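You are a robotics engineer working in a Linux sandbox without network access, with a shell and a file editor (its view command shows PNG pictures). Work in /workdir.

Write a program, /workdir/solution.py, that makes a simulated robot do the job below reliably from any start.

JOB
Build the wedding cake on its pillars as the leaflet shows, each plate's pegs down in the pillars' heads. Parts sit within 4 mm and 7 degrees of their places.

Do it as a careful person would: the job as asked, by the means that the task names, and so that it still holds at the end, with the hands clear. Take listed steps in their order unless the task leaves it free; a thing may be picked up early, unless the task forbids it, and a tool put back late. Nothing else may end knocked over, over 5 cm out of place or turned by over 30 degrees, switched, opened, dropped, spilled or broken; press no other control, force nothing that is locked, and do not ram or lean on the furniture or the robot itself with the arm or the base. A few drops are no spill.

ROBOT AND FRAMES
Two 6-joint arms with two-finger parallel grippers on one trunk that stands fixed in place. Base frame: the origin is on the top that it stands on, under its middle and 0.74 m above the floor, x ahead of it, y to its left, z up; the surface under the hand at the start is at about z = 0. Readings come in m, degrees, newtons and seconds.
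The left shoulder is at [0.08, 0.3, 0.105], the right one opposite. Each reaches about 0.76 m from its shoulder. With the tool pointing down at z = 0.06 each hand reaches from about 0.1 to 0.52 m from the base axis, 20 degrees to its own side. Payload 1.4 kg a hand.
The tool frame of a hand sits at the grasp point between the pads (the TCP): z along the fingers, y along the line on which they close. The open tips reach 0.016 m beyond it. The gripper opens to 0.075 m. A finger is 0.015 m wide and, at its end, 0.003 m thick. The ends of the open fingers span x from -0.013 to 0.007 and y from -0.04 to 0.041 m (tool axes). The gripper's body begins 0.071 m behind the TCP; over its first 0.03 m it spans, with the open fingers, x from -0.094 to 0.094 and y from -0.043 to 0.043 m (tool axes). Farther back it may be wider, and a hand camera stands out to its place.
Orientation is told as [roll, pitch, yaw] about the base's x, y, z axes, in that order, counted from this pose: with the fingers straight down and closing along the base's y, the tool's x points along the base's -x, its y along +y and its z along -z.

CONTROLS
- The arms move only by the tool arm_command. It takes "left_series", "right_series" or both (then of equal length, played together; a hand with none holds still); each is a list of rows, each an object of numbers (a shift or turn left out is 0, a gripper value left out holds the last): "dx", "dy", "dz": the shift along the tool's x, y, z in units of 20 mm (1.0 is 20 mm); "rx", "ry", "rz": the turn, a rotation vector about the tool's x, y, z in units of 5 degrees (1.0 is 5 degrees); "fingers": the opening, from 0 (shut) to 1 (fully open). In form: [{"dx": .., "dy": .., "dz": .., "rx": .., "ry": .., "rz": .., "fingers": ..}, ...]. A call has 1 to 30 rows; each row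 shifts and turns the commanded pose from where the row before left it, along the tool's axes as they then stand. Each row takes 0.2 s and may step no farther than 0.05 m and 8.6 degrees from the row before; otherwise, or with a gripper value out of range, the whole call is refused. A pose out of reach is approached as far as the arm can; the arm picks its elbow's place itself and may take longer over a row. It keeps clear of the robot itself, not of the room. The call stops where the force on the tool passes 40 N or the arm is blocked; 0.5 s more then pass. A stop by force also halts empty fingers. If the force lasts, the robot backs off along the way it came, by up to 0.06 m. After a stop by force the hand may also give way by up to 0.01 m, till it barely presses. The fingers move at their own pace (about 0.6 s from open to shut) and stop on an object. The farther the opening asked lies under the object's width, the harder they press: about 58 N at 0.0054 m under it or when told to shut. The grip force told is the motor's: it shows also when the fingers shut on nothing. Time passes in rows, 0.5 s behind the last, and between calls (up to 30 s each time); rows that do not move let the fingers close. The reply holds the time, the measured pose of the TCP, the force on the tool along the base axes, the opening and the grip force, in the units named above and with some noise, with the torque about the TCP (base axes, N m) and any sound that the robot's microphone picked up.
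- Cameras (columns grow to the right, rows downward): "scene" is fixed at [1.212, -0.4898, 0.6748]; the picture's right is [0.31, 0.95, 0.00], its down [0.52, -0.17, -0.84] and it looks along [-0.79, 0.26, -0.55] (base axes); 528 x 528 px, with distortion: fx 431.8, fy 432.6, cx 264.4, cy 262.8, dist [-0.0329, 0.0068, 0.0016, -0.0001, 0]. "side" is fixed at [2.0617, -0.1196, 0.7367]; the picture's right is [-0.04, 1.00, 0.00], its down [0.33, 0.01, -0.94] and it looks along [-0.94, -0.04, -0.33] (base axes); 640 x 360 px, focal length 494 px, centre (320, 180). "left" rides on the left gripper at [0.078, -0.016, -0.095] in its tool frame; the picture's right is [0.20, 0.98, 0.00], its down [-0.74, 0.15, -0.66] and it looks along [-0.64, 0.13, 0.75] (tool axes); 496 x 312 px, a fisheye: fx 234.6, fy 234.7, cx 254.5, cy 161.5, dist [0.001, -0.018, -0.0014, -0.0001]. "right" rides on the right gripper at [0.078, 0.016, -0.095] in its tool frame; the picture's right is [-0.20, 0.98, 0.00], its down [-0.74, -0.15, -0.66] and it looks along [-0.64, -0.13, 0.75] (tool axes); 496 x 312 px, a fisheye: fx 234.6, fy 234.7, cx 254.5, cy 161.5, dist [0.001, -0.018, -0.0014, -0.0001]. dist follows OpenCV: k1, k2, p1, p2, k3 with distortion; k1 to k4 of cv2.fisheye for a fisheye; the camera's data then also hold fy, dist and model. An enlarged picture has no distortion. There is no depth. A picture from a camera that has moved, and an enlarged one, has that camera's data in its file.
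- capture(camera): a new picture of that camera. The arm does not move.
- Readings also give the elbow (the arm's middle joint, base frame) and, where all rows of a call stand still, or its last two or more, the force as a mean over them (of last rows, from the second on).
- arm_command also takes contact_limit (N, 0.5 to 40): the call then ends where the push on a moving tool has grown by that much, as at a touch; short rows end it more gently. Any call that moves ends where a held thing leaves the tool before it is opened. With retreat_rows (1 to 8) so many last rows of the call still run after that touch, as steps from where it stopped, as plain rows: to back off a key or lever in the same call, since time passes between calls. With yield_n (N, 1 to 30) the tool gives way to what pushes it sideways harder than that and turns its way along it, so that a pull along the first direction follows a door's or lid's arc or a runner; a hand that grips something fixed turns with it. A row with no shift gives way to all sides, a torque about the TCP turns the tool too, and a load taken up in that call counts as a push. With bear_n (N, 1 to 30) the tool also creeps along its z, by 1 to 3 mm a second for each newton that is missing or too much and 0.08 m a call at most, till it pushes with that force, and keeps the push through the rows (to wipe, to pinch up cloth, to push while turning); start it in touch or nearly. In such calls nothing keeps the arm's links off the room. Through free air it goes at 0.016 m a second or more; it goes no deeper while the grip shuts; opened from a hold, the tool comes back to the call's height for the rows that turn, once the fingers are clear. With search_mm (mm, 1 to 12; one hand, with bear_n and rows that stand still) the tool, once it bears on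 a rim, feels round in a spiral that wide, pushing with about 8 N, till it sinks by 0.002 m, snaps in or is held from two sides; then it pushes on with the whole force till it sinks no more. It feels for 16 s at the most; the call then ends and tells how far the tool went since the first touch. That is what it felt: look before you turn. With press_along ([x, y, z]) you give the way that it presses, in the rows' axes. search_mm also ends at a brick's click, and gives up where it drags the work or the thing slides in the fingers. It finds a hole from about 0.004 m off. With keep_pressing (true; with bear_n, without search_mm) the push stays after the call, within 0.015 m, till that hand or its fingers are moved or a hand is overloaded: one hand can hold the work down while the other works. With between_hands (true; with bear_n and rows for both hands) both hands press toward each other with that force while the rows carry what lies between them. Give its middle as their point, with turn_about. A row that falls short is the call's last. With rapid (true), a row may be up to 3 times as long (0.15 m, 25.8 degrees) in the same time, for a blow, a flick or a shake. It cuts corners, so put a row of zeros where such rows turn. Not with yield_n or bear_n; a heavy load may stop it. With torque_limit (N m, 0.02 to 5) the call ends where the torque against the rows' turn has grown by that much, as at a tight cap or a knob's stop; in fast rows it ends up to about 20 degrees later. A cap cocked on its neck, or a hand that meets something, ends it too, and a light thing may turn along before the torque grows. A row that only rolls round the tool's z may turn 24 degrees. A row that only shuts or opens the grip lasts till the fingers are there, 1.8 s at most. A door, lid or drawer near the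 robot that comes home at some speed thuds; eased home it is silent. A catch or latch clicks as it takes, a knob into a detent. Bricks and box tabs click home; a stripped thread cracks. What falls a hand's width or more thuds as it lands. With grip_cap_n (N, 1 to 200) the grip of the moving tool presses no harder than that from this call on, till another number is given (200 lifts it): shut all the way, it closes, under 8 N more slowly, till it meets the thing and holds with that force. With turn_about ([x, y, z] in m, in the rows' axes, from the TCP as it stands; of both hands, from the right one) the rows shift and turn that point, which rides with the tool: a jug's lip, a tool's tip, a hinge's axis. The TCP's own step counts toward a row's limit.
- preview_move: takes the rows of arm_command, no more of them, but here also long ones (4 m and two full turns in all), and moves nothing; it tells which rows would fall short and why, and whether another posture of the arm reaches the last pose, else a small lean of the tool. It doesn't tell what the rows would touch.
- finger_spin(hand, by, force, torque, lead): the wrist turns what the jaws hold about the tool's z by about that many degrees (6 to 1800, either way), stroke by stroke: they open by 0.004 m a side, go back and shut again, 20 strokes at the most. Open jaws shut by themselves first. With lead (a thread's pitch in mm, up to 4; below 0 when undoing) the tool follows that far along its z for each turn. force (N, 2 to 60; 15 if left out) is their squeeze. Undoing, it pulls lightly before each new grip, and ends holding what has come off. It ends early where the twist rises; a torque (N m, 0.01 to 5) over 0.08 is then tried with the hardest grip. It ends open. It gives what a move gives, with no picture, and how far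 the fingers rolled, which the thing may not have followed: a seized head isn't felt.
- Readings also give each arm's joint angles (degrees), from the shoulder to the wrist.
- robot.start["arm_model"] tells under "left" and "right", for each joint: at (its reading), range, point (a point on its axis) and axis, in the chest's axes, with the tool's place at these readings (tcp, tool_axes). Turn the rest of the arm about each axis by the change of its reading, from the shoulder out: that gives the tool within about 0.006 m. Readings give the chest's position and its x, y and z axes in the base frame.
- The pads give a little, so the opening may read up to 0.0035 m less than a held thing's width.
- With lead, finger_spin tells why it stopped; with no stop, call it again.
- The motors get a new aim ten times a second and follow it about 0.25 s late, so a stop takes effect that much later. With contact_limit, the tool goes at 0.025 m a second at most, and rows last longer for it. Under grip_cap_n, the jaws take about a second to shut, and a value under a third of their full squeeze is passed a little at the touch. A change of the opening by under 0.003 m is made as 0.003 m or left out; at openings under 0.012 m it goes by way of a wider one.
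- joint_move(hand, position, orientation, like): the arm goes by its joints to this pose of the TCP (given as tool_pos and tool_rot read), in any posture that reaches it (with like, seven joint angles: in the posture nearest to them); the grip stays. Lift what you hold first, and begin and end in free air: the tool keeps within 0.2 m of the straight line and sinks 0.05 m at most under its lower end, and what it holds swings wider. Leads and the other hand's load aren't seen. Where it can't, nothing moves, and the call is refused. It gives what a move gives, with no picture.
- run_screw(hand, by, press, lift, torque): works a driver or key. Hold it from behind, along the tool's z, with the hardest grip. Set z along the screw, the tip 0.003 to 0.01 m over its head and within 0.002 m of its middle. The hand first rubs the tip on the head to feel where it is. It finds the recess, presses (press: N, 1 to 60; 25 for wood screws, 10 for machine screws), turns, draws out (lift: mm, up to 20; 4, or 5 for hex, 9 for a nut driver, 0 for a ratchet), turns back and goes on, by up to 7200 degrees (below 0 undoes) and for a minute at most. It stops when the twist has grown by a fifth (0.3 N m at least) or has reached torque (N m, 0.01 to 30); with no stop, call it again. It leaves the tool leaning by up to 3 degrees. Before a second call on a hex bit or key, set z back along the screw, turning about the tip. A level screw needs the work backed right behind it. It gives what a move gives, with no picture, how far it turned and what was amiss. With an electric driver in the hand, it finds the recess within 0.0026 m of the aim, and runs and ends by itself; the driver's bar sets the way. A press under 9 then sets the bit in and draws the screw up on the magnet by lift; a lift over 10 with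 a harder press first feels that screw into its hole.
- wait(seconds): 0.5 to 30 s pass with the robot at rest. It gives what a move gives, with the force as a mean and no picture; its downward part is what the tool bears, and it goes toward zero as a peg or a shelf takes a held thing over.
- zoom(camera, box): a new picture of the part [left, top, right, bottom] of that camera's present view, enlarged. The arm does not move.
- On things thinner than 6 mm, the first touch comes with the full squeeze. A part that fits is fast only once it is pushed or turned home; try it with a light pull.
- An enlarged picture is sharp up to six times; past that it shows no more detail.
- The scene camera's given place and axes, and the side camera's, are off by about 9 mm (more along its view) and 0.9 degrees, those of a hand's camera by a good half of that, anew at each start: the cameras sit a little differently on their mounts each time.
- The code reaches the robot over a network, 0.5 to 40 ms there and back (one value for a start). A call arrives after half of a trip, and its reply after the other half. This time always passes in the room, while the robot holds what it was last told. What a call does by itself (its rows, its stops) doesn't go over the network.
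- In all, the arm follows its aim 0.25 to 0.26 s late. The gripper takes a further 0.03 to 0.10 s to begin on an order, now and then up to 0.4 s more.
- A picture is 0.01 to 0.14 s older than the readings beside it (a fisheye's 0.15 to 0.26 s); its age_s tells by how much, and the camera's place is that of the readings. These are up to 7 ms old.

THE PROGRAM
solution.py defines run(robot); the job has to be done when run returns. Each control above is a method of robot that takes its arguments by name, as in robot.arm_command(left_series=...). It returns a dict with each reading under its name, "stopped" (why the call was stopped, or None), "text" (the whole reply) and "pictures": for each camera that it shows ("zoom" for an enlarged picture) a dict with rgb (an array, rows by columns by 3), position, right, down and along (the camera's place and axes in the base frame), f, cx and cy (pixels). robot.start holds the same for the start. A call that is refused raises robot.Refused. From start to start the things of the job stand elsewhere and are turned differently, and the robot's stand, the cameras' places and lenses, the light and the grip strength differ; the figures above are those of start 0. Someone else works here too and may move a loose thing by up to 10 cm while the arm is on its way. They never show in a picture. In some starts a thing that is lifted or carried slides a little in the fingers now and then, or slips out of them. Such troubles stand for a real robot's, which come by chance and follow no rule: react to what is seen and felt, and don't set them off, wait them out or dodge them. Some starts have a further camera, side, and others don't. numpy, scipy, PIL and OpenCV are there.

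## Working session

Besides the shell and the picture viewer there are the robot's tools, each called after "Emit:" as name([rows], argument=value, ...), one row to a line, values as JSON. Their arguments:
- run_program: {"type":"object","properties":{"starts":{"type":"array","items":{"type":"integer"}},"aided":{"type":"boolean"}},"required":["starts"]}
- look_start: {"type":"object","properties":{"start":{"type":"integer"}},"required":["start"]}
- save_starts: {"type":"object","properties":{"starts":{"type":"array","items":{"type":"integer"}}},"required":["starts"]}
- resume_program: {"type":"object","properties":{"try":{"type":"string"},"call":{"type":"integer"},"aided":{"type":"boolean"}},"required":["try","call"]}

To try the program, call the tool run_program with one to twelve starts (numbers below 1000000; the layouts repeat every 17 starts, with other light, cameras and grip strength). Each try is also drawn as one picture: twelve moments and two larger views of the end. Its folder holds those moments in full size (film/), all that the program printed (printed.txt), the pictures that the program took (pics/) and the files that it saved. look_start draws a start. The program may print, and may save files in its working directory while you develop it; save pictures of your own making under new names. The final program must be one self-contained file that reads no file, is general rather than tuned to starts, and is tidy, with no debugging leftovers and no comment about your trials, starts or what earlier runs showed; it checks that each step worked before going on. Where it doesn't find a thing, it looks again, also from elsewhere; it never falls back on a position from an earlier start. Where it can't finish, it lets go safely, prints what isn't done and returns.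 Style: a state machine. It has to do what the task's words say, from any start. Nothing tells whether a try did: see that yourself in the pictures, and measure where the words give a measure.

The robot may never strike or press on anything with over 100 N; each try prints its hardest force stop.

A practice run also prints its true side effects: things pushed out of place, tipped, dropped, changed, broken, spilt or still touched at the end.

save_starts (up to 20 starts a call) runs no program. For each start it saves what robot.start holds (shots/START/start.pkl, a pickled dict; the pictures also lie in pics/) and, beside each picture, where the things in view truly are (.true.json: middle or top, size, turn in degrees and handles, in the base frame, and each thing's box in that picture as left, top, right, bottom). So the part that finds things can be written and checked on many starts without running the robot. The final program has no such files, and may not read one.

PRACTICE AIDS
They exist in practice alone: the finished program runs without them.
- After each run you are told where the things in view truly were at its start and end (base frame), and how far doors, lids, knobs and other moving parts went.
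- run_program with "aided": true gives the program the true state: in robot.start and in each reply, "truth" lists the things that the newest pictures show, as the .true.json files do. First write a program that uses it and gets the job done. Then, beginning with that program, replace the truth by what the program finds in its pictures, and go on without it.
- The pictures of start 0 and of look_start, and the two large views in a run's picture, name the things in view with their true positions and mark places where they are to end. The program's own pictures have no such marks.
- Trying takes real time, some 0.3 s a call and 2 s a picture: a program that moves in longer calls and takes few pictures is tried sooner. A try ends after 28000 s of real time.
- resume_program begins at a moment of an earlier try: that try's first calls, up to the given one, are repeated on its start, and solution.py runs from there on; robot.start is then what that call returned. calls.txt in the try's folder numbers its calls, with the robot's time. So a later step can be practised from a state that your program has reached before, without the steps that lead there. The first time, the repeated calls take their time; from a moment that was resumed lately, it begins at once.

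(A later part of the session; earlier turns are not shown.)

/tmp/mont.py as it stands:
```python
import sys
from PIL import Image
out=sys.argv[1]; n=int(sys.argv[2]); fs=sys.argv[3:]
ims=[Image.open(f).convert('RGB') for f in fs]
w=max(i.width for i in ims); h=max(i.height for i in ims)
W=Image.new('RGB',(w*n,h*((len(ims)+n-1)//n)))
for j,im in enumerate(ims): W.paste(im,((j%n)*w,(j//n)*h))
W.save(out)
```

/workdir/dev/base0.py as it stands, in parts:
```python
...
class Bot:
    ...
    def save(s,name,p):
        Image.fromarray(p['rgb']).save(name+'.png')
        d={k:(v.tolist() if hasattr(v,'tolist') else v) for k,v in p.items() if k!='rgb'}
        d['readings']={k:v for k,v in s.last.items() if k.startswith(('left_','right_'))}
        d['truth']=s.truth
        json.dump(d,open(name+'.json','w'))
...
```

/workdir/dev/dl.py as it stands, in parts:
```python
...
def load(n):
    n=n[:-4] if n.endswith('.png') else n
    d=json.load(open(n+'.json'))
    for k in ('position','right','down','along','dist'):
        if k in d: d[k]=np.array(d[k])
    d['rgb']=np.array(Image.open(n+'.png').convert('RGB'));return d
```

```bash
cd /workdir; python3 /tmp/mont.py /tmp/m1.png 3 runs/005_start16/s_{bottom,middle,top,pillar,trimmings}.png runs/005_start16/l_middle.png; python3 /tmp/mont.py /tmp/m2.png 3 runs/005_start16/lf{0,1,2,3,4,5}.png
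```

```text
(no output)
```

View /tmp/m1.png

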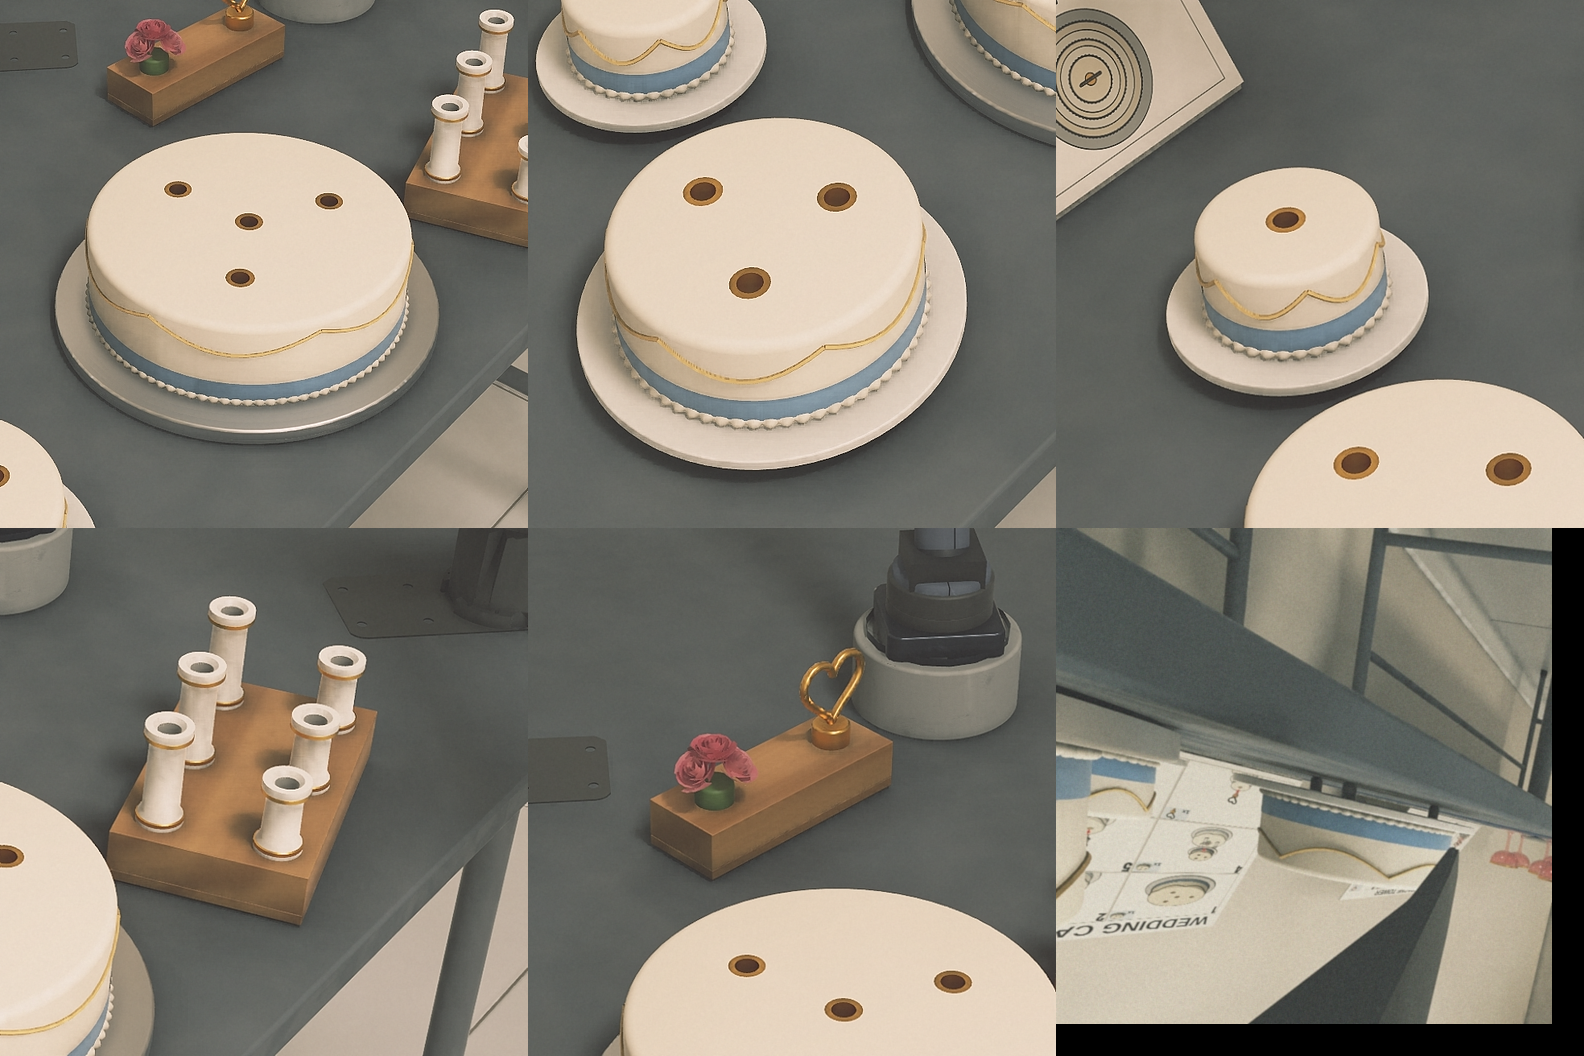

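View /tmp/m2.png

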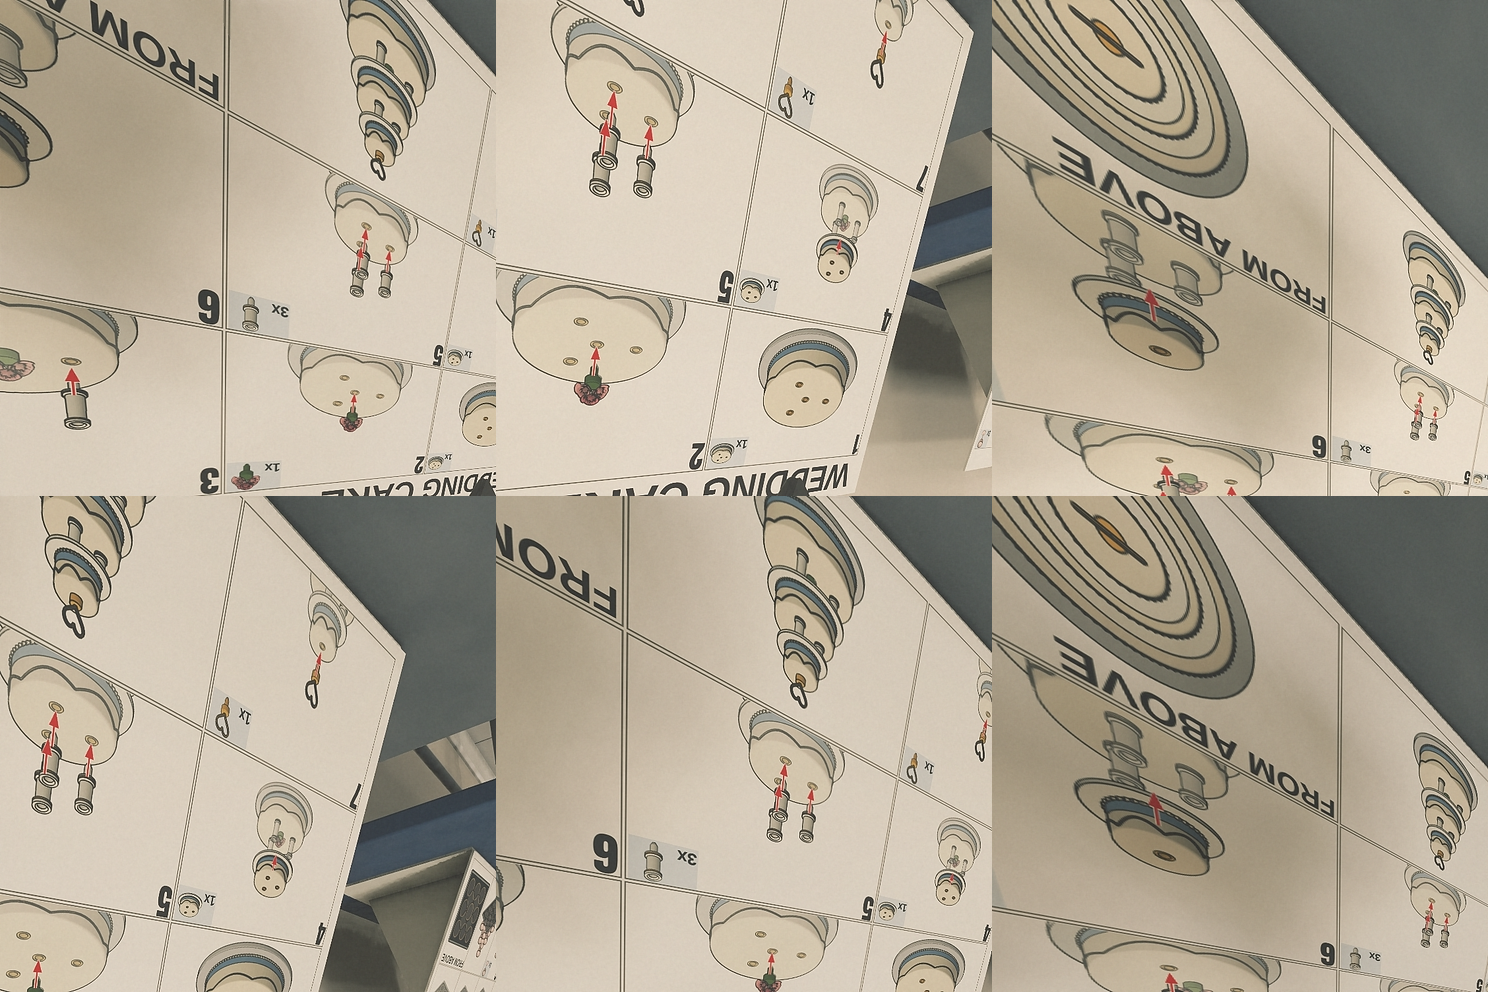

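```bash
cd /workdir; python3 -c "
import pickle,numpy as np
np.set_printoptions(precision=4,suppress=True,linewidth=200)
for s in (0,5,9):
    d=pickle.load(open(f'shots/{s}/start.pkl','rb'))
    print(s,d.keys() if s==0 else '', d['chest position'],d['chest axes'])
    for h in ('right','left')[:1+(s==0)]:
        for k,v in d['arm_model'][h].items(): print(h,k,v)
"; cat dev/g4.py; python3 /tmp/mont.py /tmp/m1.png 3 runs/005_start16/gg_*.png
```

```text
0 dict_keys(['stopped', 'text', 'time', 'left_tool_pos', 'left_tool_rot', 'left_force', 'left_torque', 'left_grip_width', 'left_finger_force', 'left_joint angles', 'left_elbow', 'right_tool_pos', 'right_tool_rot', 'right_force', 'right_torque', 'right_grip_width', 'right_finger_force', 'right_joint angles', 'right_elbow', 'chest position', 'chest axes', 'pictures', 'arm_model']) [-0.0001, -0.0, 0.1049] [[1.0, 0.0, 0.0], [0.0, 1.0, 0.0], [0.0, 0.0, 1.0]]
right at [0.23, 24.89, 0.0, 72.7, 82.46, 89.88, 0.34]
right range [[-148.0, 173.0], [-88.0, 118.0], [0.0, 0.0], [2.0, 175.0], [-88.0, 88.0], [2.0, 178.0], [-118.0, 118.0]]
right point [[0.06, -0.3, -0.0409], [0.08, -0.2999, 0.0], [0.08, -0.2999, 0.0], [0.1911, -0.2994, 0.2395], [0.4419, -0.2984, 0.2666], [0.4813, -0.2983, 0.1925], [0.4418, -0.2984, 0.1573]]
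right axis [[0.0, 0.0, 1.0], [-0.0041, 1.0, 0.0], [0.0, 0.0, 0.0], [-0.0041, 1.0, 0.0], [-0.0041, 1.0, 0.0], [-1.0, -0.0041, 0.0011], [-0.0011, 0.0021, -1.0]]
right slides [False, False, False, False, False, False, False]
right tcp [0.3977, -0.298, 0.0263]
right tool_axes [[-1.0, 0.0019, 0.0011], [0.0019, 1.0, 0.0021], [-0.0011, 0.0021, -1.0]]
left at [0.26, 24.58, 0.0, 78.26, 76.79, 89.79, 0.26]
left range [[-148.0, 173.0], [-88.0, 118.0], [0.0, 0.0], [2.0, 175.0], [-88.0, 88.0], [2.0, 178.0], [-118.0, 118.0]]
left point [[0.06, 0.3, -0.0409], [0.08, 0.2999, 0.0], [0.08, 0.2999, 0.0], [0.1898, 0.2994, 0.2401], [0.442, 0.2982, 0.2442], [0.482, 0.2981, 0.1704], [0.4427, 0.2981, 0.1349]]
left axis [[0.0, 0.0, -1.0], [0.0046, 1.0, 0.0], [0.0, 0.0, 0.0], [0.0046, 1.0, 0.0], [0.0046, 1.0, 0.0], [1.0, -0.0046, 0.0064], [-0.0064, 0.0038, 1.0]]
left slides [False, False, False, False, False, False, False]
left tcp [0.3996, 0.2976, 0.0036]
left tool_axes [[-1.0, -0.0001, -0.0064], [0.0, 1.0, -0.0038], [0.0064, -0.0038, -1.0]]
5  [0.0002, 0.0001, 0.1049] [[1.0, 0.0, 0.0], [0.0, 1.0, 0.0], [0.0, 0.0, 1.0]]
right at [0.23, 24.87, 0.0, 72.84, 82.16, 89.94, 0.39]
right range [[-148.0, 173.0], [-88.0, 118.0], [0.0, 0.0], [2.0, 175.0], [-88.0, 88.0], [2.0, 178.0], [-118.0, 118.0]]
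right point [[0.06, -0.3, -0.0409], [0.08, -0.2999, 0.0], [0.08, -0.2999, 0.0], [0.191, -0.2994, 0.2396], [0.4419, -0.2984, 0.2661], [0.4815, -0.2983, 0.1922], [0.4421, -0.2984, 0.1568]]
right axis [[0.0, 0.0, 1.0], [-0.0041, 1.0, 0.0], [0.0, 0.0, 0.0], [-0.0041, 1.0, 0.0], [-0.0041, 1.0, 0.0], [-1.0, -0.0041, -0.0023], [0.0023, 0.001, -1.0]]
right slides [False, False, False, False, False, False, False]
right tcp [0.3984, -0.2981, 0.0257]
right tool_axes [[-1.0, 0.0028, -0.0023], [0.0028, 1.0, 0.001], [0.0023, 0.001, -1.0]]
9  [0.0001, -0.0, 0.105] [[1.0, 0.0, 0.0], [0.0, 1.0, 0.0], [0.0, 0.0, 1.0]]
right at [0.23, 24.83, 0.0, 72.87, 82.1, 89.72, 0.3]
right range [[-148.0, 173.0], [-88.0, 118.0], [0.0, 0.0], [2.0, 175.0], [-88.0, 88.0], [2.0, 178.0], [-118.0, 118.0]]
right point [[0.06, -0.3, -0.0409], [0.08, -0.2999, 0.0], [0.08, -0.2999, 0.0], [0.1908, -0.2994, 0.2396], [0.4417, -0.2984, 0.2663], [0.4814, -0.2983, 0.1924], [0.4421, -0.2983, 0.157]]
right axis [[0.0, 0.0, 1.0], [-0.004, 1.0, 0.0], [0.0, 0.0, 0.0], [-0.004, 1.0, 0.0], [-0.004, 1.0, 0.0], [-1.0, -0.004, -0.0035], [0.0035, 0.0049, -1.0]]
right slides [False, False, False, False, False, False, False]
right tcp [0.3985, -0.2976, 0.0258]
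right tool_axes [[-1.0, 0.0011, -0.0035], [0.0011, 1.0, 0.0049], [0.0035, 0.0049, -1.0]]
from fit0 import *
D=pickle.load(open('/tmp/cal16.pkl','rb'))
s=pickle.load(open('../shots/16/start.pkl','rb'))
K={h:Kin(s['arm_model'][h],np.array(s['chest position'])) for h in ('left','right')}
def grav(k,q):
    p,R,P,A=k.fk(q,True)
    com=[(P[1]+P[2])/2,(P[2]+P[3])/2,P[4],p+R@[-.044,0,-.11]];m=[1.4,1.0,0.8,0.9];own=[1,2,3,5]
    t=np.zeros(6)
    for c,mm,o in zip(com,m,own):
        for j in range(o+1): t[j]+=A[j]@np.cross(c-P[j],[0,0,-9.81*mm])
    return t
for h in ('right','left'):
  d=[x for x in D if x['h']==h and x['name'][0]=='z'];k=K[h]
  for x in d:
    x['q']=np.radians(np.array(x['rd'][h+'_joint angles'])[[0,1,3,4,5,6]]);x['t']=grav(k,x['q'])
  for mode in ('off','off+base','off+comp','off+gain','off+comp+gain','off+sin'):
    def res(v):
        o=[]
        for x in d:
            dq=v[:6].copy()
            if 'comp' in mode: dq+=v[18:24]*x['t']
            if 'gain' in mode: dq+=v[24:30]*(x['q']-k.at)
            if 'sin' in mode: dq+=v[24:30]*np.sin(x['q'])+v[18:24]*np.cos(x['q'])
            p0,R0_=k.fk(x['q']);p1,R1=k.fk(x['q']+dq)
            c=p1+R1@(R0_.T@(x['c0']-p0)+v[6:9]);R=R1@rv(v[9:12])@R0_.T@x['R0']
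            cen=np.array([.395,-.109,0.07]);W=rv([0,0,v[14]]);t=np.r_[v[12:14],0]
            if 'base' in mode: W=rv([v[15],v[16],v[14]]);t=np.r_[v[12:14],v[17]]
            c=cen+W@(c-cen)+t;R=W@R
            dR=R@x['R'].T
            o.append(np.r_[(c+dR@(cen-x['c'])-cen)*1e3,np.degrees(vr(dR))*3])
        return np.array(o)
    sd=np.r_[[.05]*6,[.005]*3,[.01]*3,.0005,.0005,.008,.02,.02,.005,[.02]*12]
    r=least_squares(lambda v:np.r_[res(v).ravel(),0.3*v/sd],np.zeros(30),loss='soft_l1',f_scale=.5,x_scale=sd);v=r.x;e=res(v)
    print(h,mode,'rms mm',e[:,:3].std(0).round(2),'deg',(e[:,3:].std(0)/3).round(2))
    print('   off',np.degrees(v[:6]).round(2),'mount',(v[6:9]*1e3).round(1),np.degrees(v[9:12]).round(2),'cake',(v[12:14]*1e3).round(1),np.degrees(v[14:17]).round(2),v[17].round(4),'comp',np.degrees(v[18:24]).round(2),'gain',v[24:30].round(4))
  print(np.array([x['t'] for x in d]).mean(0),np.array([x['t'] for x in d]).std(0))
```

View /tmp/m1.png

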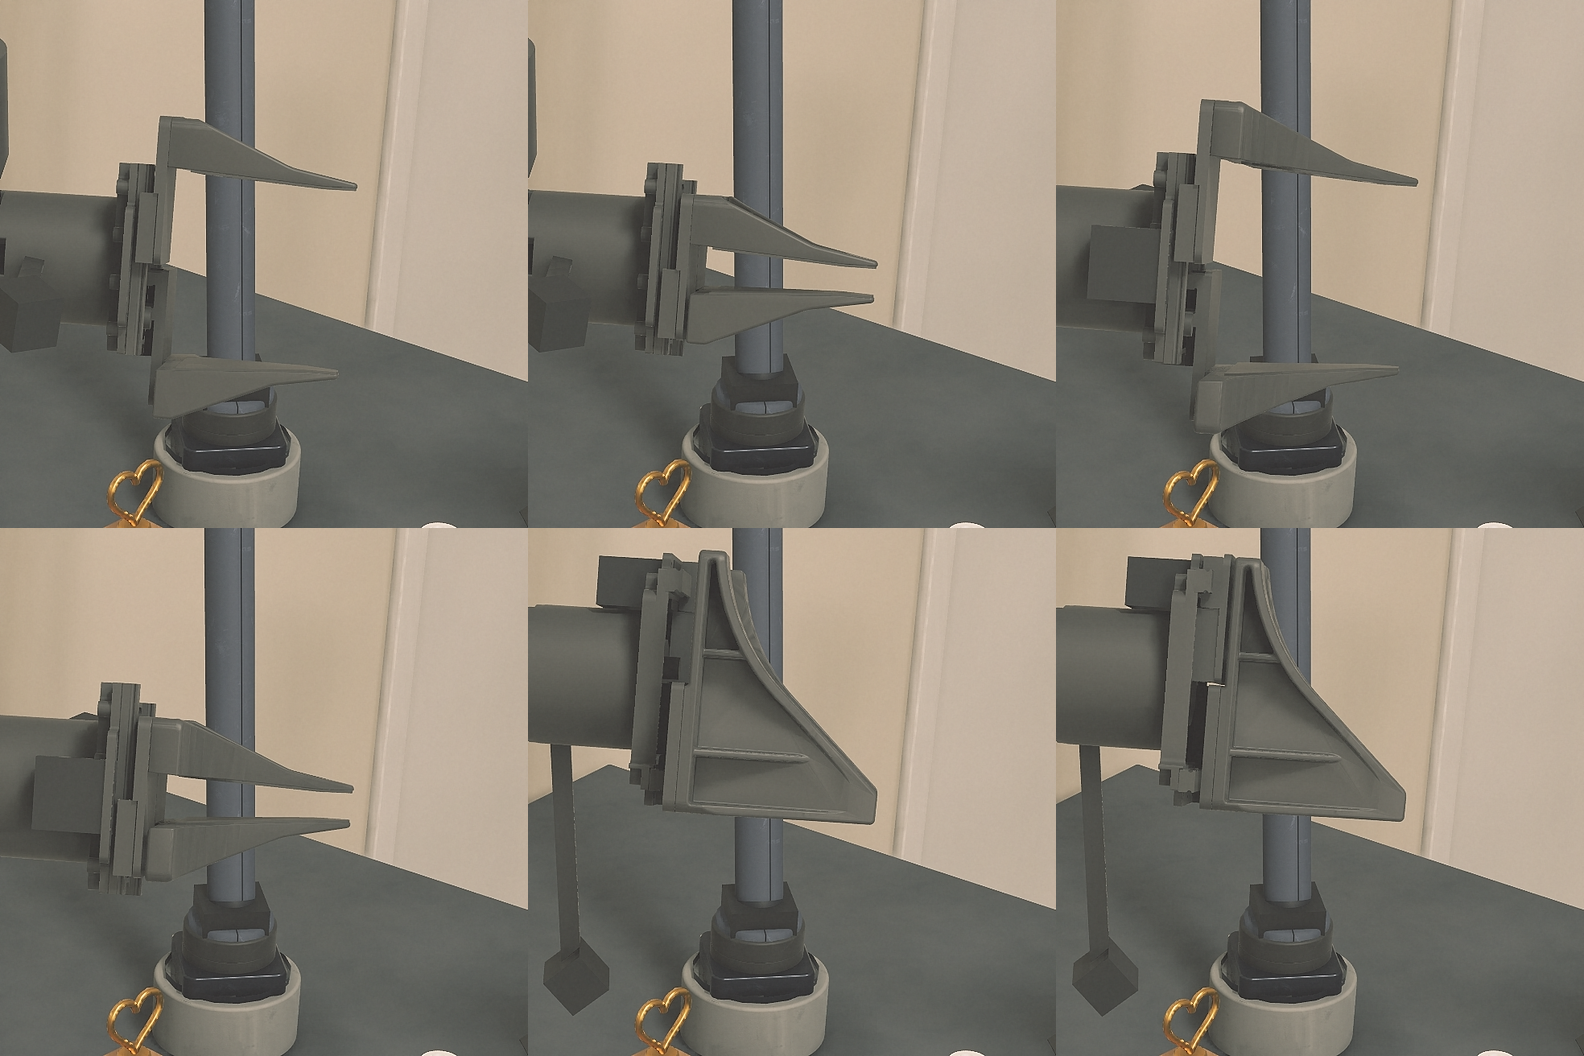

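```bash
cd /workdir; python3 /tmp/mont.py /tmp/m1.png 3 shots/{0,3,7}/pics/000_right.png runs/006_start16/f0{0,3,8}.png runs/006_start16/z0{0,3,8}.png; cat runs/006_start16/z03.json | python3 -c "
import json,sys
d=json.load(sys.stdin); d.pop('truth'); print(d)"
```

```text
{'position': [0.1984, -0.1566, 0.2492], 'right': [-0.1113, 0.9932, 0.0336], 'down': [0.3729, 0.0104, 0.9277], 'along': [0.9212, 0.1158, -0.3716], 'f': 391.7, 'cx': 207.4, 'cy': 454.4, 'age_s': 0.223, 'readings': {'left_tool_pos': [0.4186, 0.3034, 0.2989], 'left_tool_rot': [0.1, -49.8, 0.0], 'left_force': [0.6, -0.2, -0.1], 'left_mean force': [0.63, -0.3, 0.24], 'left_torque': [-0.01, 0.03, 0.02], 'left_grip_width': 0.0749, 'left_finger_force': 0.1, 'left_joint angles': [-0.7, -8.2, 0.0, 83.2, 55.2, 89.6, -0.4], 'left_elbow': [0.0422, 0.3, 0.3659], 'right_tool_pos': [0.3107, -0.1426, 0.2023], 'right_tool_rot': [-3.9, -27.0, 18.6], 'right_force': [-0.5, -0.2, 1.0], 'right_mean force': [-0.33, 0.36, 0.93], 'right_torque': [0.03, 0.03, -0.02], 'right_grip_width': 0.0749, 'right_finger_force': 0.1, 'right_joint angles': [36.4, -6.3, 0.0, 94.0, 67.5, 101.7, 16.2], 'right_elbow': [0.0532, -0.3048, 0.3671]}}
```

View /tmp/m1.png

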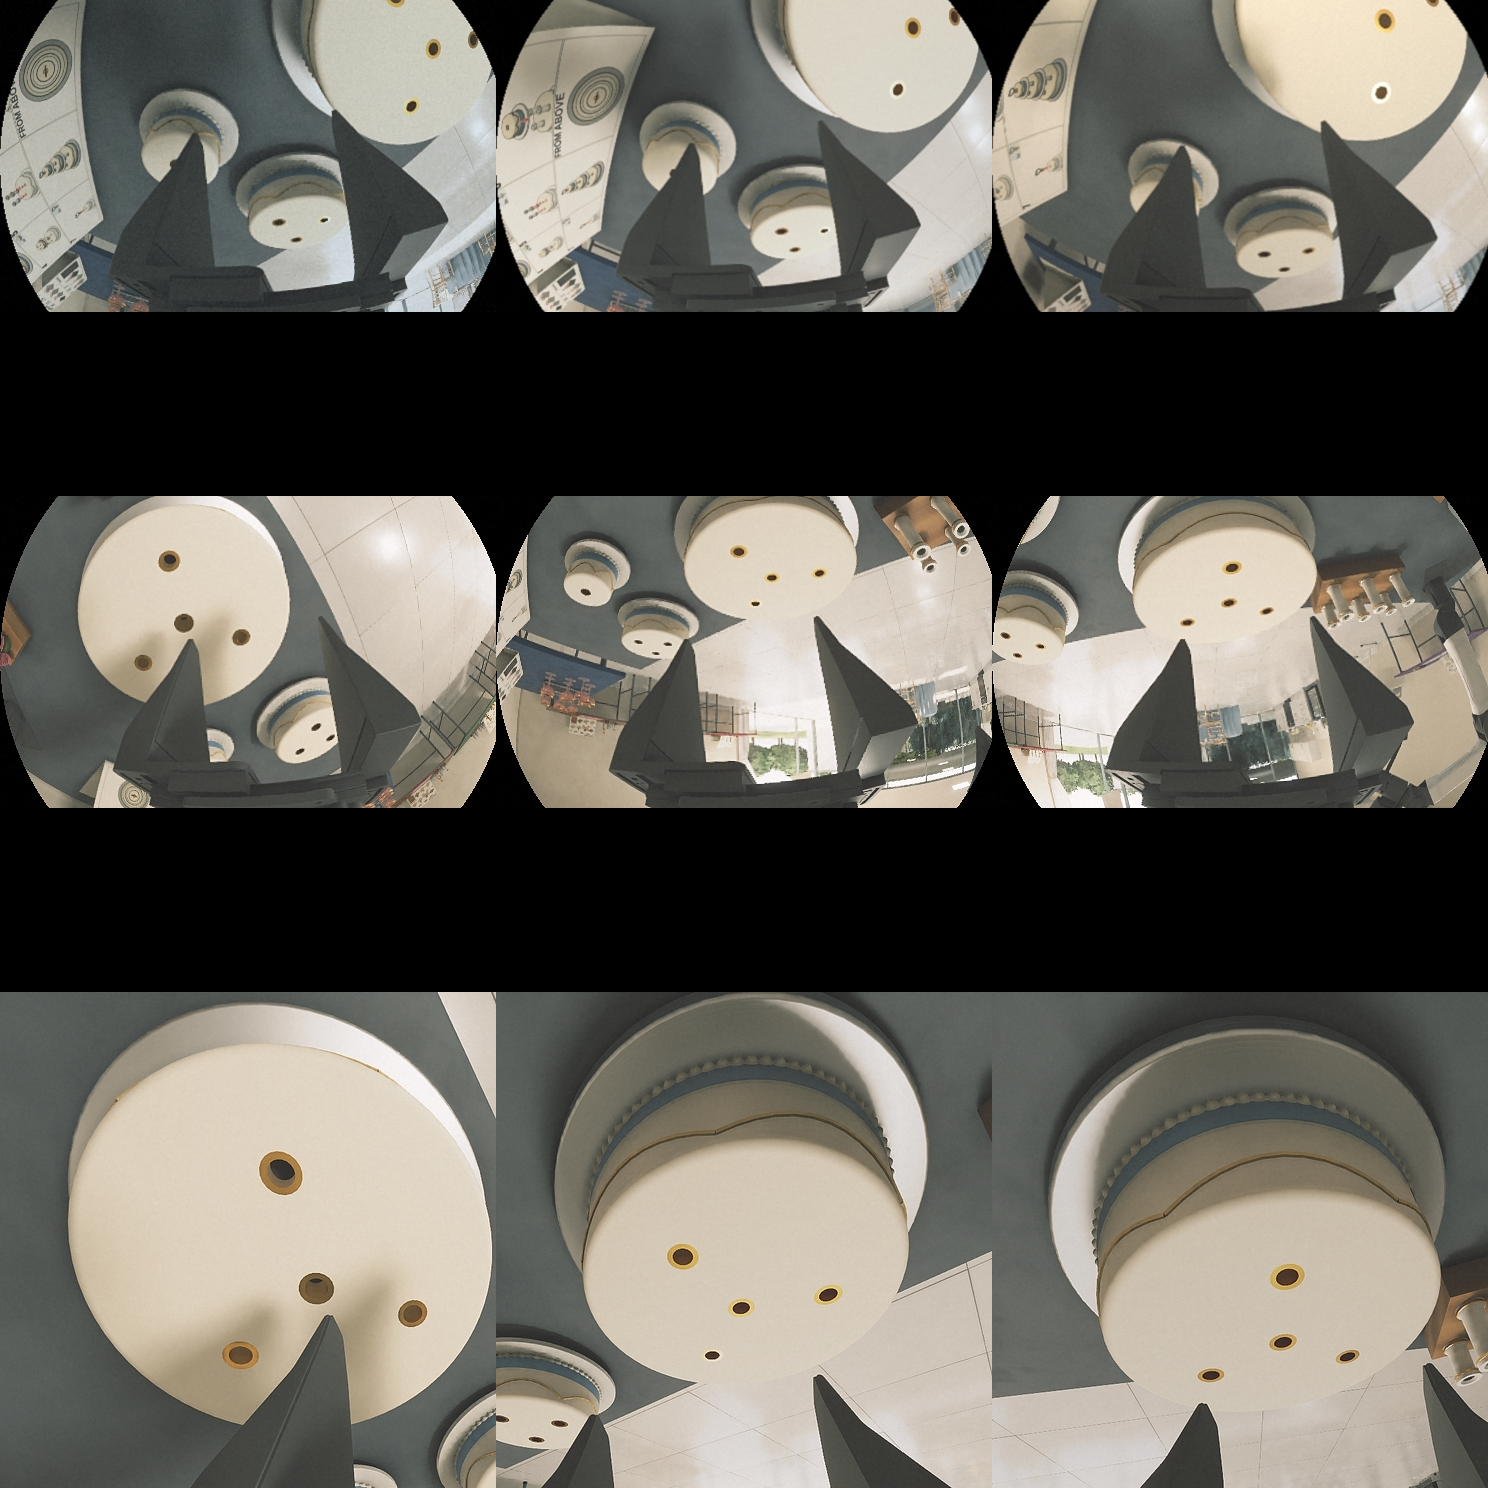

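```bash
mkdir -p /workdir/src; cd /workdir/src; cat > a_geom.py <<'EOF'
"""Builds the tiered wedding cake of the leaflet with the right arm.

All poses are 4x4 matrices in metres. Things are located by matching the edges of their shapes in
enlarged pictures, and the arm's readings are corrected by a calibration made on the bottom tier.
"""
import itertools
from collections import namedtuple

import cv2
import numpy as np
from scipy.ndimage import gaussian_filter1d
from scipy.optimize import least_squares
from scipy.spatial.transform import Rotation

MM = 0.001
DEG = np.pi / 180
X, Y, Z = np.eye(3)


class Trouble(Exception):
    """A step did not go as planned and may be tried again."""


# ---------------------------------------------------------------- poses

def rot(vector):
    return Rotation.from_rotvec(vector).as_matrix()


def frame(position=(0, 0, 0), rotation=np.eye(3)):
    position, rotation = np.asarray(position, float), np.asarray(rotation, float)
    pose = np.zeros(np.broadcast_shapes(position.shape[:-1], rotation.shape[:-2]) + (4, 4))
    pose[..., :3, :3], pose[..., :3, 3], pose[..., 3, 3] = rotation, position, 1
    return pose


def turn(axis, angle):
    return frame(rotation=rot(np.multiply.outer(angle, axis)))


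def twist(vector):
    return frame(vector[3:], rot(vector[:3]))


def untwist(pose):
    return np.r_[Rotation.from_matrix(pose[:3, :3]).as_rotvec(), pose[:3, 3]]


def inv(pose):
    return np.linalg.inv(pose)


def apply(pose, points):
    return points @ np.swapaxes(pose[..., :3, :3], -1, -2) + pose[..., None, :3, 3]


def origin(pose):
    return pose[..., :3, 3]


def yaw_of(pose):
    return np.arctan2(pose[..., 1, 0], pose[..., 0, 0])


def lean_of(pose):
    return np.arccos(np.clip(pose[2, 2], -1, 1))


def standing(position, yaw=0.0):
    return frame(position) @ turn(Z, yaw)


def pointing(azimuth, tilt, roll=0.0):
    """Tool orientation with the fingers `tilt` off straight down, towards `azimuth`."""
    return turn(Z, azimuth) @ turn(Y, np.pi - tilt) @ turn(Z, roll)


def between(start, end, share):
    step = untwist(inv(start) @ end)
    return start @ twist(step * share)


def wrap(angle, period=2 * np.pi):
    return (angle + period / 2) % period - period / 2


def radial(angles):
    return np.stack([np.cos(angles), np.sin(angles), np.zeros_like(angles)], -1)


def norm(vectors):
    return np.linalg.norm(vectors, axis=-1)


def grid(*axes):
    """All combinations of the values, one array for each axis."""
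    return np.array(list(itertools.product(*axes)), float).T

EOF
cat > b_kin.py <<'EOF'

# ---------------------------------------------------------------- the arm's geometry

class Kinematics:
    """Closed-form kinematics of the right arm: a turret, three pitch joints, wrist yaw and roll."""

    def __init__(self, model, chest):
        joints = [0, 1, 3, 4, 5, 6]
        at = np.radians(model["at"])[joints]
        point = np.array(model["point"])[joints] + chest
        axis = np.array(model["axis"])[joints]
        self.limits = np.radians(model["range"])[joints]
        self.foot = point[0] * [1, 1, 0]
        wrist = point[5] + axis[5] * ((point[4] - point[5]) @ axis[5])
        chain = np.array([point[1], point[2], point[3], wrist]) - self.foot
        plane = np.c_[chain @ radial(at[0]), chain[:, 2]]
        links = np.diff(plane, axis=0)
        self.shoulder, self.lengths = plane[0], norm(links)
        self.bends = np.arctan2(*links.T) - np.cumsum(at[1:4])
        self.hand = np.array(model["tool_axes"]) @ (np.array(model["tcp"]) + chest - wrist)

    def joints(self, q):
        """Shoulder, elbow, forearm's end and wrist centre, and the frame that the hand rolls in."""
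        q = np.asarray(q)
        pitch = np.cumsum(q[..., 1:4], -1)
        links = self.lengths[:, None] * np.stack([np.sin(pitch + self.bends), np.cos(pitch + self.bends)], -1)
        plane = self.shoulder + np.concatenate([0 * links[..., :1, :], np.cumsum(links, -2)], -2)
        points = self.foot + plane[..., :1] * radial(q[..., :1]) + plane[..., 1:] * Z
        wrist = standing(points[..., 3, :], q[..., 0]) @ turn(Y, pitch[..., 2]) @ turn(X, q[..., 4] - np.pi / 2)
        return points, wrist

    def forward(self, q):
        return self.joints(q)[1] @ turn(Z, np.asarray(q)[..., 5]) @ frame(self.hand)

    def inverse(self, pose):
        """Joint angles for the poses; NaN where the arm is too short."""
        wrist = origin(pose @ frame(-self.hand)) - self.foot
        turret = np.arctan2(wrist[..., 1], wrist[..., 0])
        m = turn(Z, -turret) @ pose
        pitch = np.arctan2(m[..., 0, 2], m[..., 2, 2]) % (2 * np.pi)
        upper, fore, last = self.lengths
        out = norm(wrist[..., :2]) - self.shoulder[0] - last * np.sin(pitch + self.bends[2])
        up = wrist[..., 2] - self.shoulder[1] - last * np.cos(pitch + self.bends[2])
        with np.errstate(invalid="ignore"):
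            fold = np.arccos((out ** 2 + up ** 2 - upper ** 2 - fore ** 2) / (2 * upper * fore))
        lift = np.arctan2(out, up) - np.arctan2(fore * np.sin(fold), upper + fore * np.cos(fold))
        q2 = lift - self.bends[0]
        q3 = lift + fold - self.bends[1] - q2
        return np.stack([turret, q2, q3, wrap(pitch - q2 - q3), np.arccos(np.clip(m[..., 1, 2], -1, 1)),
                         np.arctan2(m[..., 1, 0], m[..., 1, 1])], -1)

    def slack(self, q):
        """The angle left to the nearest joint limit; below zero where the pose is out of reach."""
        return np.nan_to_num(np.minimum(q - self.limits[:, 0], self.limits[:, 1] - q).min(-1), nan=-1)

    def gravity(self, q):
        """Torques of the arm's own weight at its joints (N m), from rough masses."""
        points, wrist = self.joints(q)
        masses = [(1, 1.4, points[:2].mean(0)), (2, 1.0, points[1:3].mean(0)), (3, 0.8, points[3]),
                  (5, 0.9, points[3] + 0.06 * wrist[:3, 2])]
        pivots = [self.foot, *points, points[3]]
        axes = [Z] + [radial(q[0] + np.pi / 2)] * 3 + [wrist[:3, 0], wrist[:3, 2]]
        return np.array([sum(axes[j] @ np.cross(at - pivots[j], -9.81 * mass * Z)
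                             for last, mass, at in masses if j <= last) for j in range(6)])


FINGER = np.array([  # along the tool's z: the far edge in x and the thickness; the near edge is straight
    [16, -6, 3], [8, -12, 4.5], [-2, -20, 6], [-12, -28, 8], [-30, -42, 16], [-45, -60, 22], [-58, -95, 24],
    [-71, -95, 24]]) * MM
FINGER_EDGE = 7 * MM


def finger_points(opening, side):
    return np.array([[x, side * (opening / 2 + y), z] for z, far, thick in FINGER
                     for x in np.linspace(far, FINGER_EDGE, 2 + int(-far / 0.02)) for y in (0, thick)])


def hand_spheres():
    """Rail, motor, camera and its stalk as rows of x, y, z and radius in the tool's frame."""
    rail = [[x, y, z, 0] for x in np.linspace(-95, 7, 6) for y in (-43, 0, 43) for z in (-71, -92)]
    motor = [[-44, 0, z, 31] for z in (-105, -130, -155, -180)] + [[-85, 0, -102, 18]]
    camera = [[86, 18, -106, 22]] + [[x, x / 6, -122, 7] for x in (0, 20, 40, 60)]
    return np.array(rail + motor + camera) * MM


HAND_SPHERES = hand_spheres()


def arm_spheres(kinematics, q):
    """The links from the elbow on and the hand without its fingers, for each row of joint angles."""
    points, wrist = kinematics.joints(q)
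    share = np.linspace(0.3, 1, 5)[:, None]
    forearm = points[:, None, 1] + share * (points[:, None, 2] - points[:, None, 1])
    motor = apply(wrist, np.array([[-0.065, 0, 0], [-0.065, 0, -0.035]]))
    hand = apply(kinematics.forward(q), HAND_SPHERES[:, :3])
    return np.concatenate([forearm, motor, hand], 1), np.r_[[0.04] * 7, HAND_SPHERES[:, 3]]


class Post(namedtuple("Post", "centre radius low high")):
    """An upright cylinder."""

    def distance(self, points):
        out = np.hypot(points[..., 0] - self.centre[0], points[..., 1] - self.centre[1]) - self.radius
        return outside(out, np.maximum(points[..., 2] - self.high, self.low - points[..., 2]))


class Slab(namedtuple("Slab", "pose half")):
    """A box about the pose's origin."""

    def distance(self, points):
        beyond = np.abs((points - origin(self.pose)) @ self.pose[:3, :3]) - self.half
        return outside(outside(beyond[..., 0], beyond[..., 1]), beyond[..., 2])


def outside(a, b):
    return np.hypot(np.maximum(a, 0), np.maximum(b, 0)) + np.minimum(np.maximum(a, b), 0)


def clearance(points, radii, solids):
    """Least gap between each set of spheres and the solids."""
    return np.min([(solid.distance(points) - radii).min(-1) for solid in solids], 0)

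EOF
cd ../dev; cat > lib.py <<'EOF'
import glob,json,pickle,sys
from PIL import Image
_src=''.join(open(f).read() for f in sorted(glob.glob('/workdir/src/[a-z]_*.py')))
open('/tmp/_all.py','w').write(_src)
exec(compile(_src,'/tmp/_all.py','exec'))
np.set_printoptions(precision=4,suppress=True,linewidth=200)
def start(s): return pickle.load(open(f'/workdir/shots/{s}/start.pkl','rb'))
def truth(s):
    d={}
    for f in sorted(glob.glob(f'/workdir/shots/{s}/pics/000_*.true.json')):
        for t in json.load(open(f))['things']: d[(t['name'],tuple(np.round(t['centre'],3)))]=t
    o={}
    for t in d.values(): o.setdefault(t['name'],[]).append(t)
    return o
def load(n):
    n=n[:-4] if n.endswith('.png') else n
    d=json.load(open(n+'.json'))
    d['rgb']=np.array(Image.open(n+'.png').convert('RGB'));return d
def mont(out,n,ims):
    ims=[Image.open(f).convert('RGB') if isinstance(f,str) else Image.fromarray(f) for f in ims]
    w=max(i.width for i in ims); h=max(i.height for i in ims)
    W=Image.new('RGB',(w*n,h*((len(ims)+n-1)//n)))
    for j,im in enumerate(ims): W.paste(im,((j%n)*w,(j//n)*h))
    W.save(out)
EOF
cat > t1.py <<'EOF'
from lib import *
s=start(0);k=Kinematics(s['arm_model']['right'],np.array(s['chest position']))
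print(k.shoulder,k.lengths,np.degrees(k.bends),k.hand)
for f in sorted(glob.glob('../runs/006_start16/z*.json'))[:18:3]:
    r=json.load(open(f))['readings'];q=np.radians(r['right_joint angles'])[[0,1,3,4,5,6]]
    T=frame(r['right_tool_pos'],Rotation.from_euler('xyz',r['right_tool_rot'],degrees=True).as_matrix()@np.diag([-1,1,-1]))
    print(untwist(inv(T)@k.forward(q))*1e3,np.degrees(k.inverse(T)-q),k.gravity(q),np.abs(k.forward(k.inverse(T))-T).max())
ims=[]
for n in (0,5,7,12):
    s=start(n);p=s['pictures']['scene'];t=truth(n)['leaflet'][0] if 'leaflet' in truth(n) else None
    im=p['rgb'].copy();T=standing(t['centre'],np.radians(t['yaw']));h=np.array(t['size'])/2
    C=apply(T,grid([-1,1],[-1,1],[-1,1]).T*h)-p['position']
    uv=np.c_[p['cx']+p['f']*(C@p['right'])/(C@p['along']),p['cy']+p['f']*(C@p['down'])/(C@p['along'])].astype(int)
    for i in range(8):
        for j in range(i):
            if bin(i^j).count('1')==1: cv2.line(im,tuple(map(int,uv[i])),tuple(map(int,uv[j])),(255,0,0),1)
        cv2.putText(im,str(i),tuple(map(int,uv[i])),0,.5,(255,255,0))
    ims.append(im);print(t)
mont('/tmp/m1.png',2,ims)
EOF
python3 t1.py
```

```text
[0.02   0.1049] [0.264  0.2523 0.0741] [  -0.004   -13.7571 -360.0024] [0.044  0.     0.1663]
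[ 0.2724  0.3188 -0.4884  0.2531 -0.0283  0.0876] [-0.0327 -0.0154  0.0071 -0.0042  0.0072 -0.0012] [0.     8.5338 5.9892 0.5705 0.0593 0.    ] 3.3306690738754696e-16
[-0.4971 -0.1249  0.8967  0.0002  0.5391  0.2099] [-0.0773 -0.0301 -0.0248  0.0555 -0.007  -0.1199] [ 0.      5.0007  5.9676  0.7357 -0.0975  0.    ] 2.220446049250313e-16
[-0.9825 -0.0876 -1.3454 -0.2584  0.1724 -0.0271] [-0.0561  0.0208 -0.0002 -0.0618 -0.0378  0.0443] [ 0.      2.7166  5.9589  0.8223  0.1557 -0.    ] 2.7755575615628914e-16
[-0.5563  0.3754 -0.2932  0.1969  0.1909 -0.0134] [-0.0302  0.0244 -0.0285 -0.0179  0.0118 -0.0053] [0.     2.4217 6.1298 1.0559 0.0377 0.    ] 4.440892098500626e-16
[ 1.0673  1.4217 -1.3274  0.5479 -0.3397 -0.0667] [-0.0554  0.0409 -0.0242 -0.0963  0.012   0.0929] [0.     3.391  6.8606 1.4225 0.15   0.    ] 2.220446049250313e-16
[-1.0288  0.8944  0.5835  0.0938  0.4076  0.0973] [-0.0406 -0.0333  0.0165 -0.0269  0.0497 -0.0695] [0.     6.0939 5.9562 0.6005 0.0235 0.    ] 2.220446049250313e-16
{'name': 'leaflet', 'centre': [0.388, -0.636, 0.133], 'size': [0.42, 0.193, 0.265], 'yaw': 147.0, 'tilt': 0, 'foot_top_z': [0.0, 0.265], 'box': [133, 136, 258, 245]}
{'name': 'leaflet', 'centre': [0.284, -0.515, 0.133], 'size': [0.42, 0.193, 0.265], 'yaw': 139.0, 'tilt': 0, 'foot_top_z': [0.0, 0.265], 'box': [147, 130, 267, 236]}
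{'name': 'leaflet', 'centre': [0.252, -0.543, 0.133], 'size': [0.42, 0.193, 0.265], 'yaw': 133.0, 'tilt': 0, 'foot_top_z': [0.0, 0.265], 'box': [92, 108, 260, 245]}
{'name': 'leaflet', 'centre': [0.286, -0.641, 0.133], 'size': [0.42, 0.193, 0.265], 'yaw': 136.0, 'tilt': 0, 'foot_top_z': [0.0, 0.265], 'box': [74, 122, 238, 283]}
```

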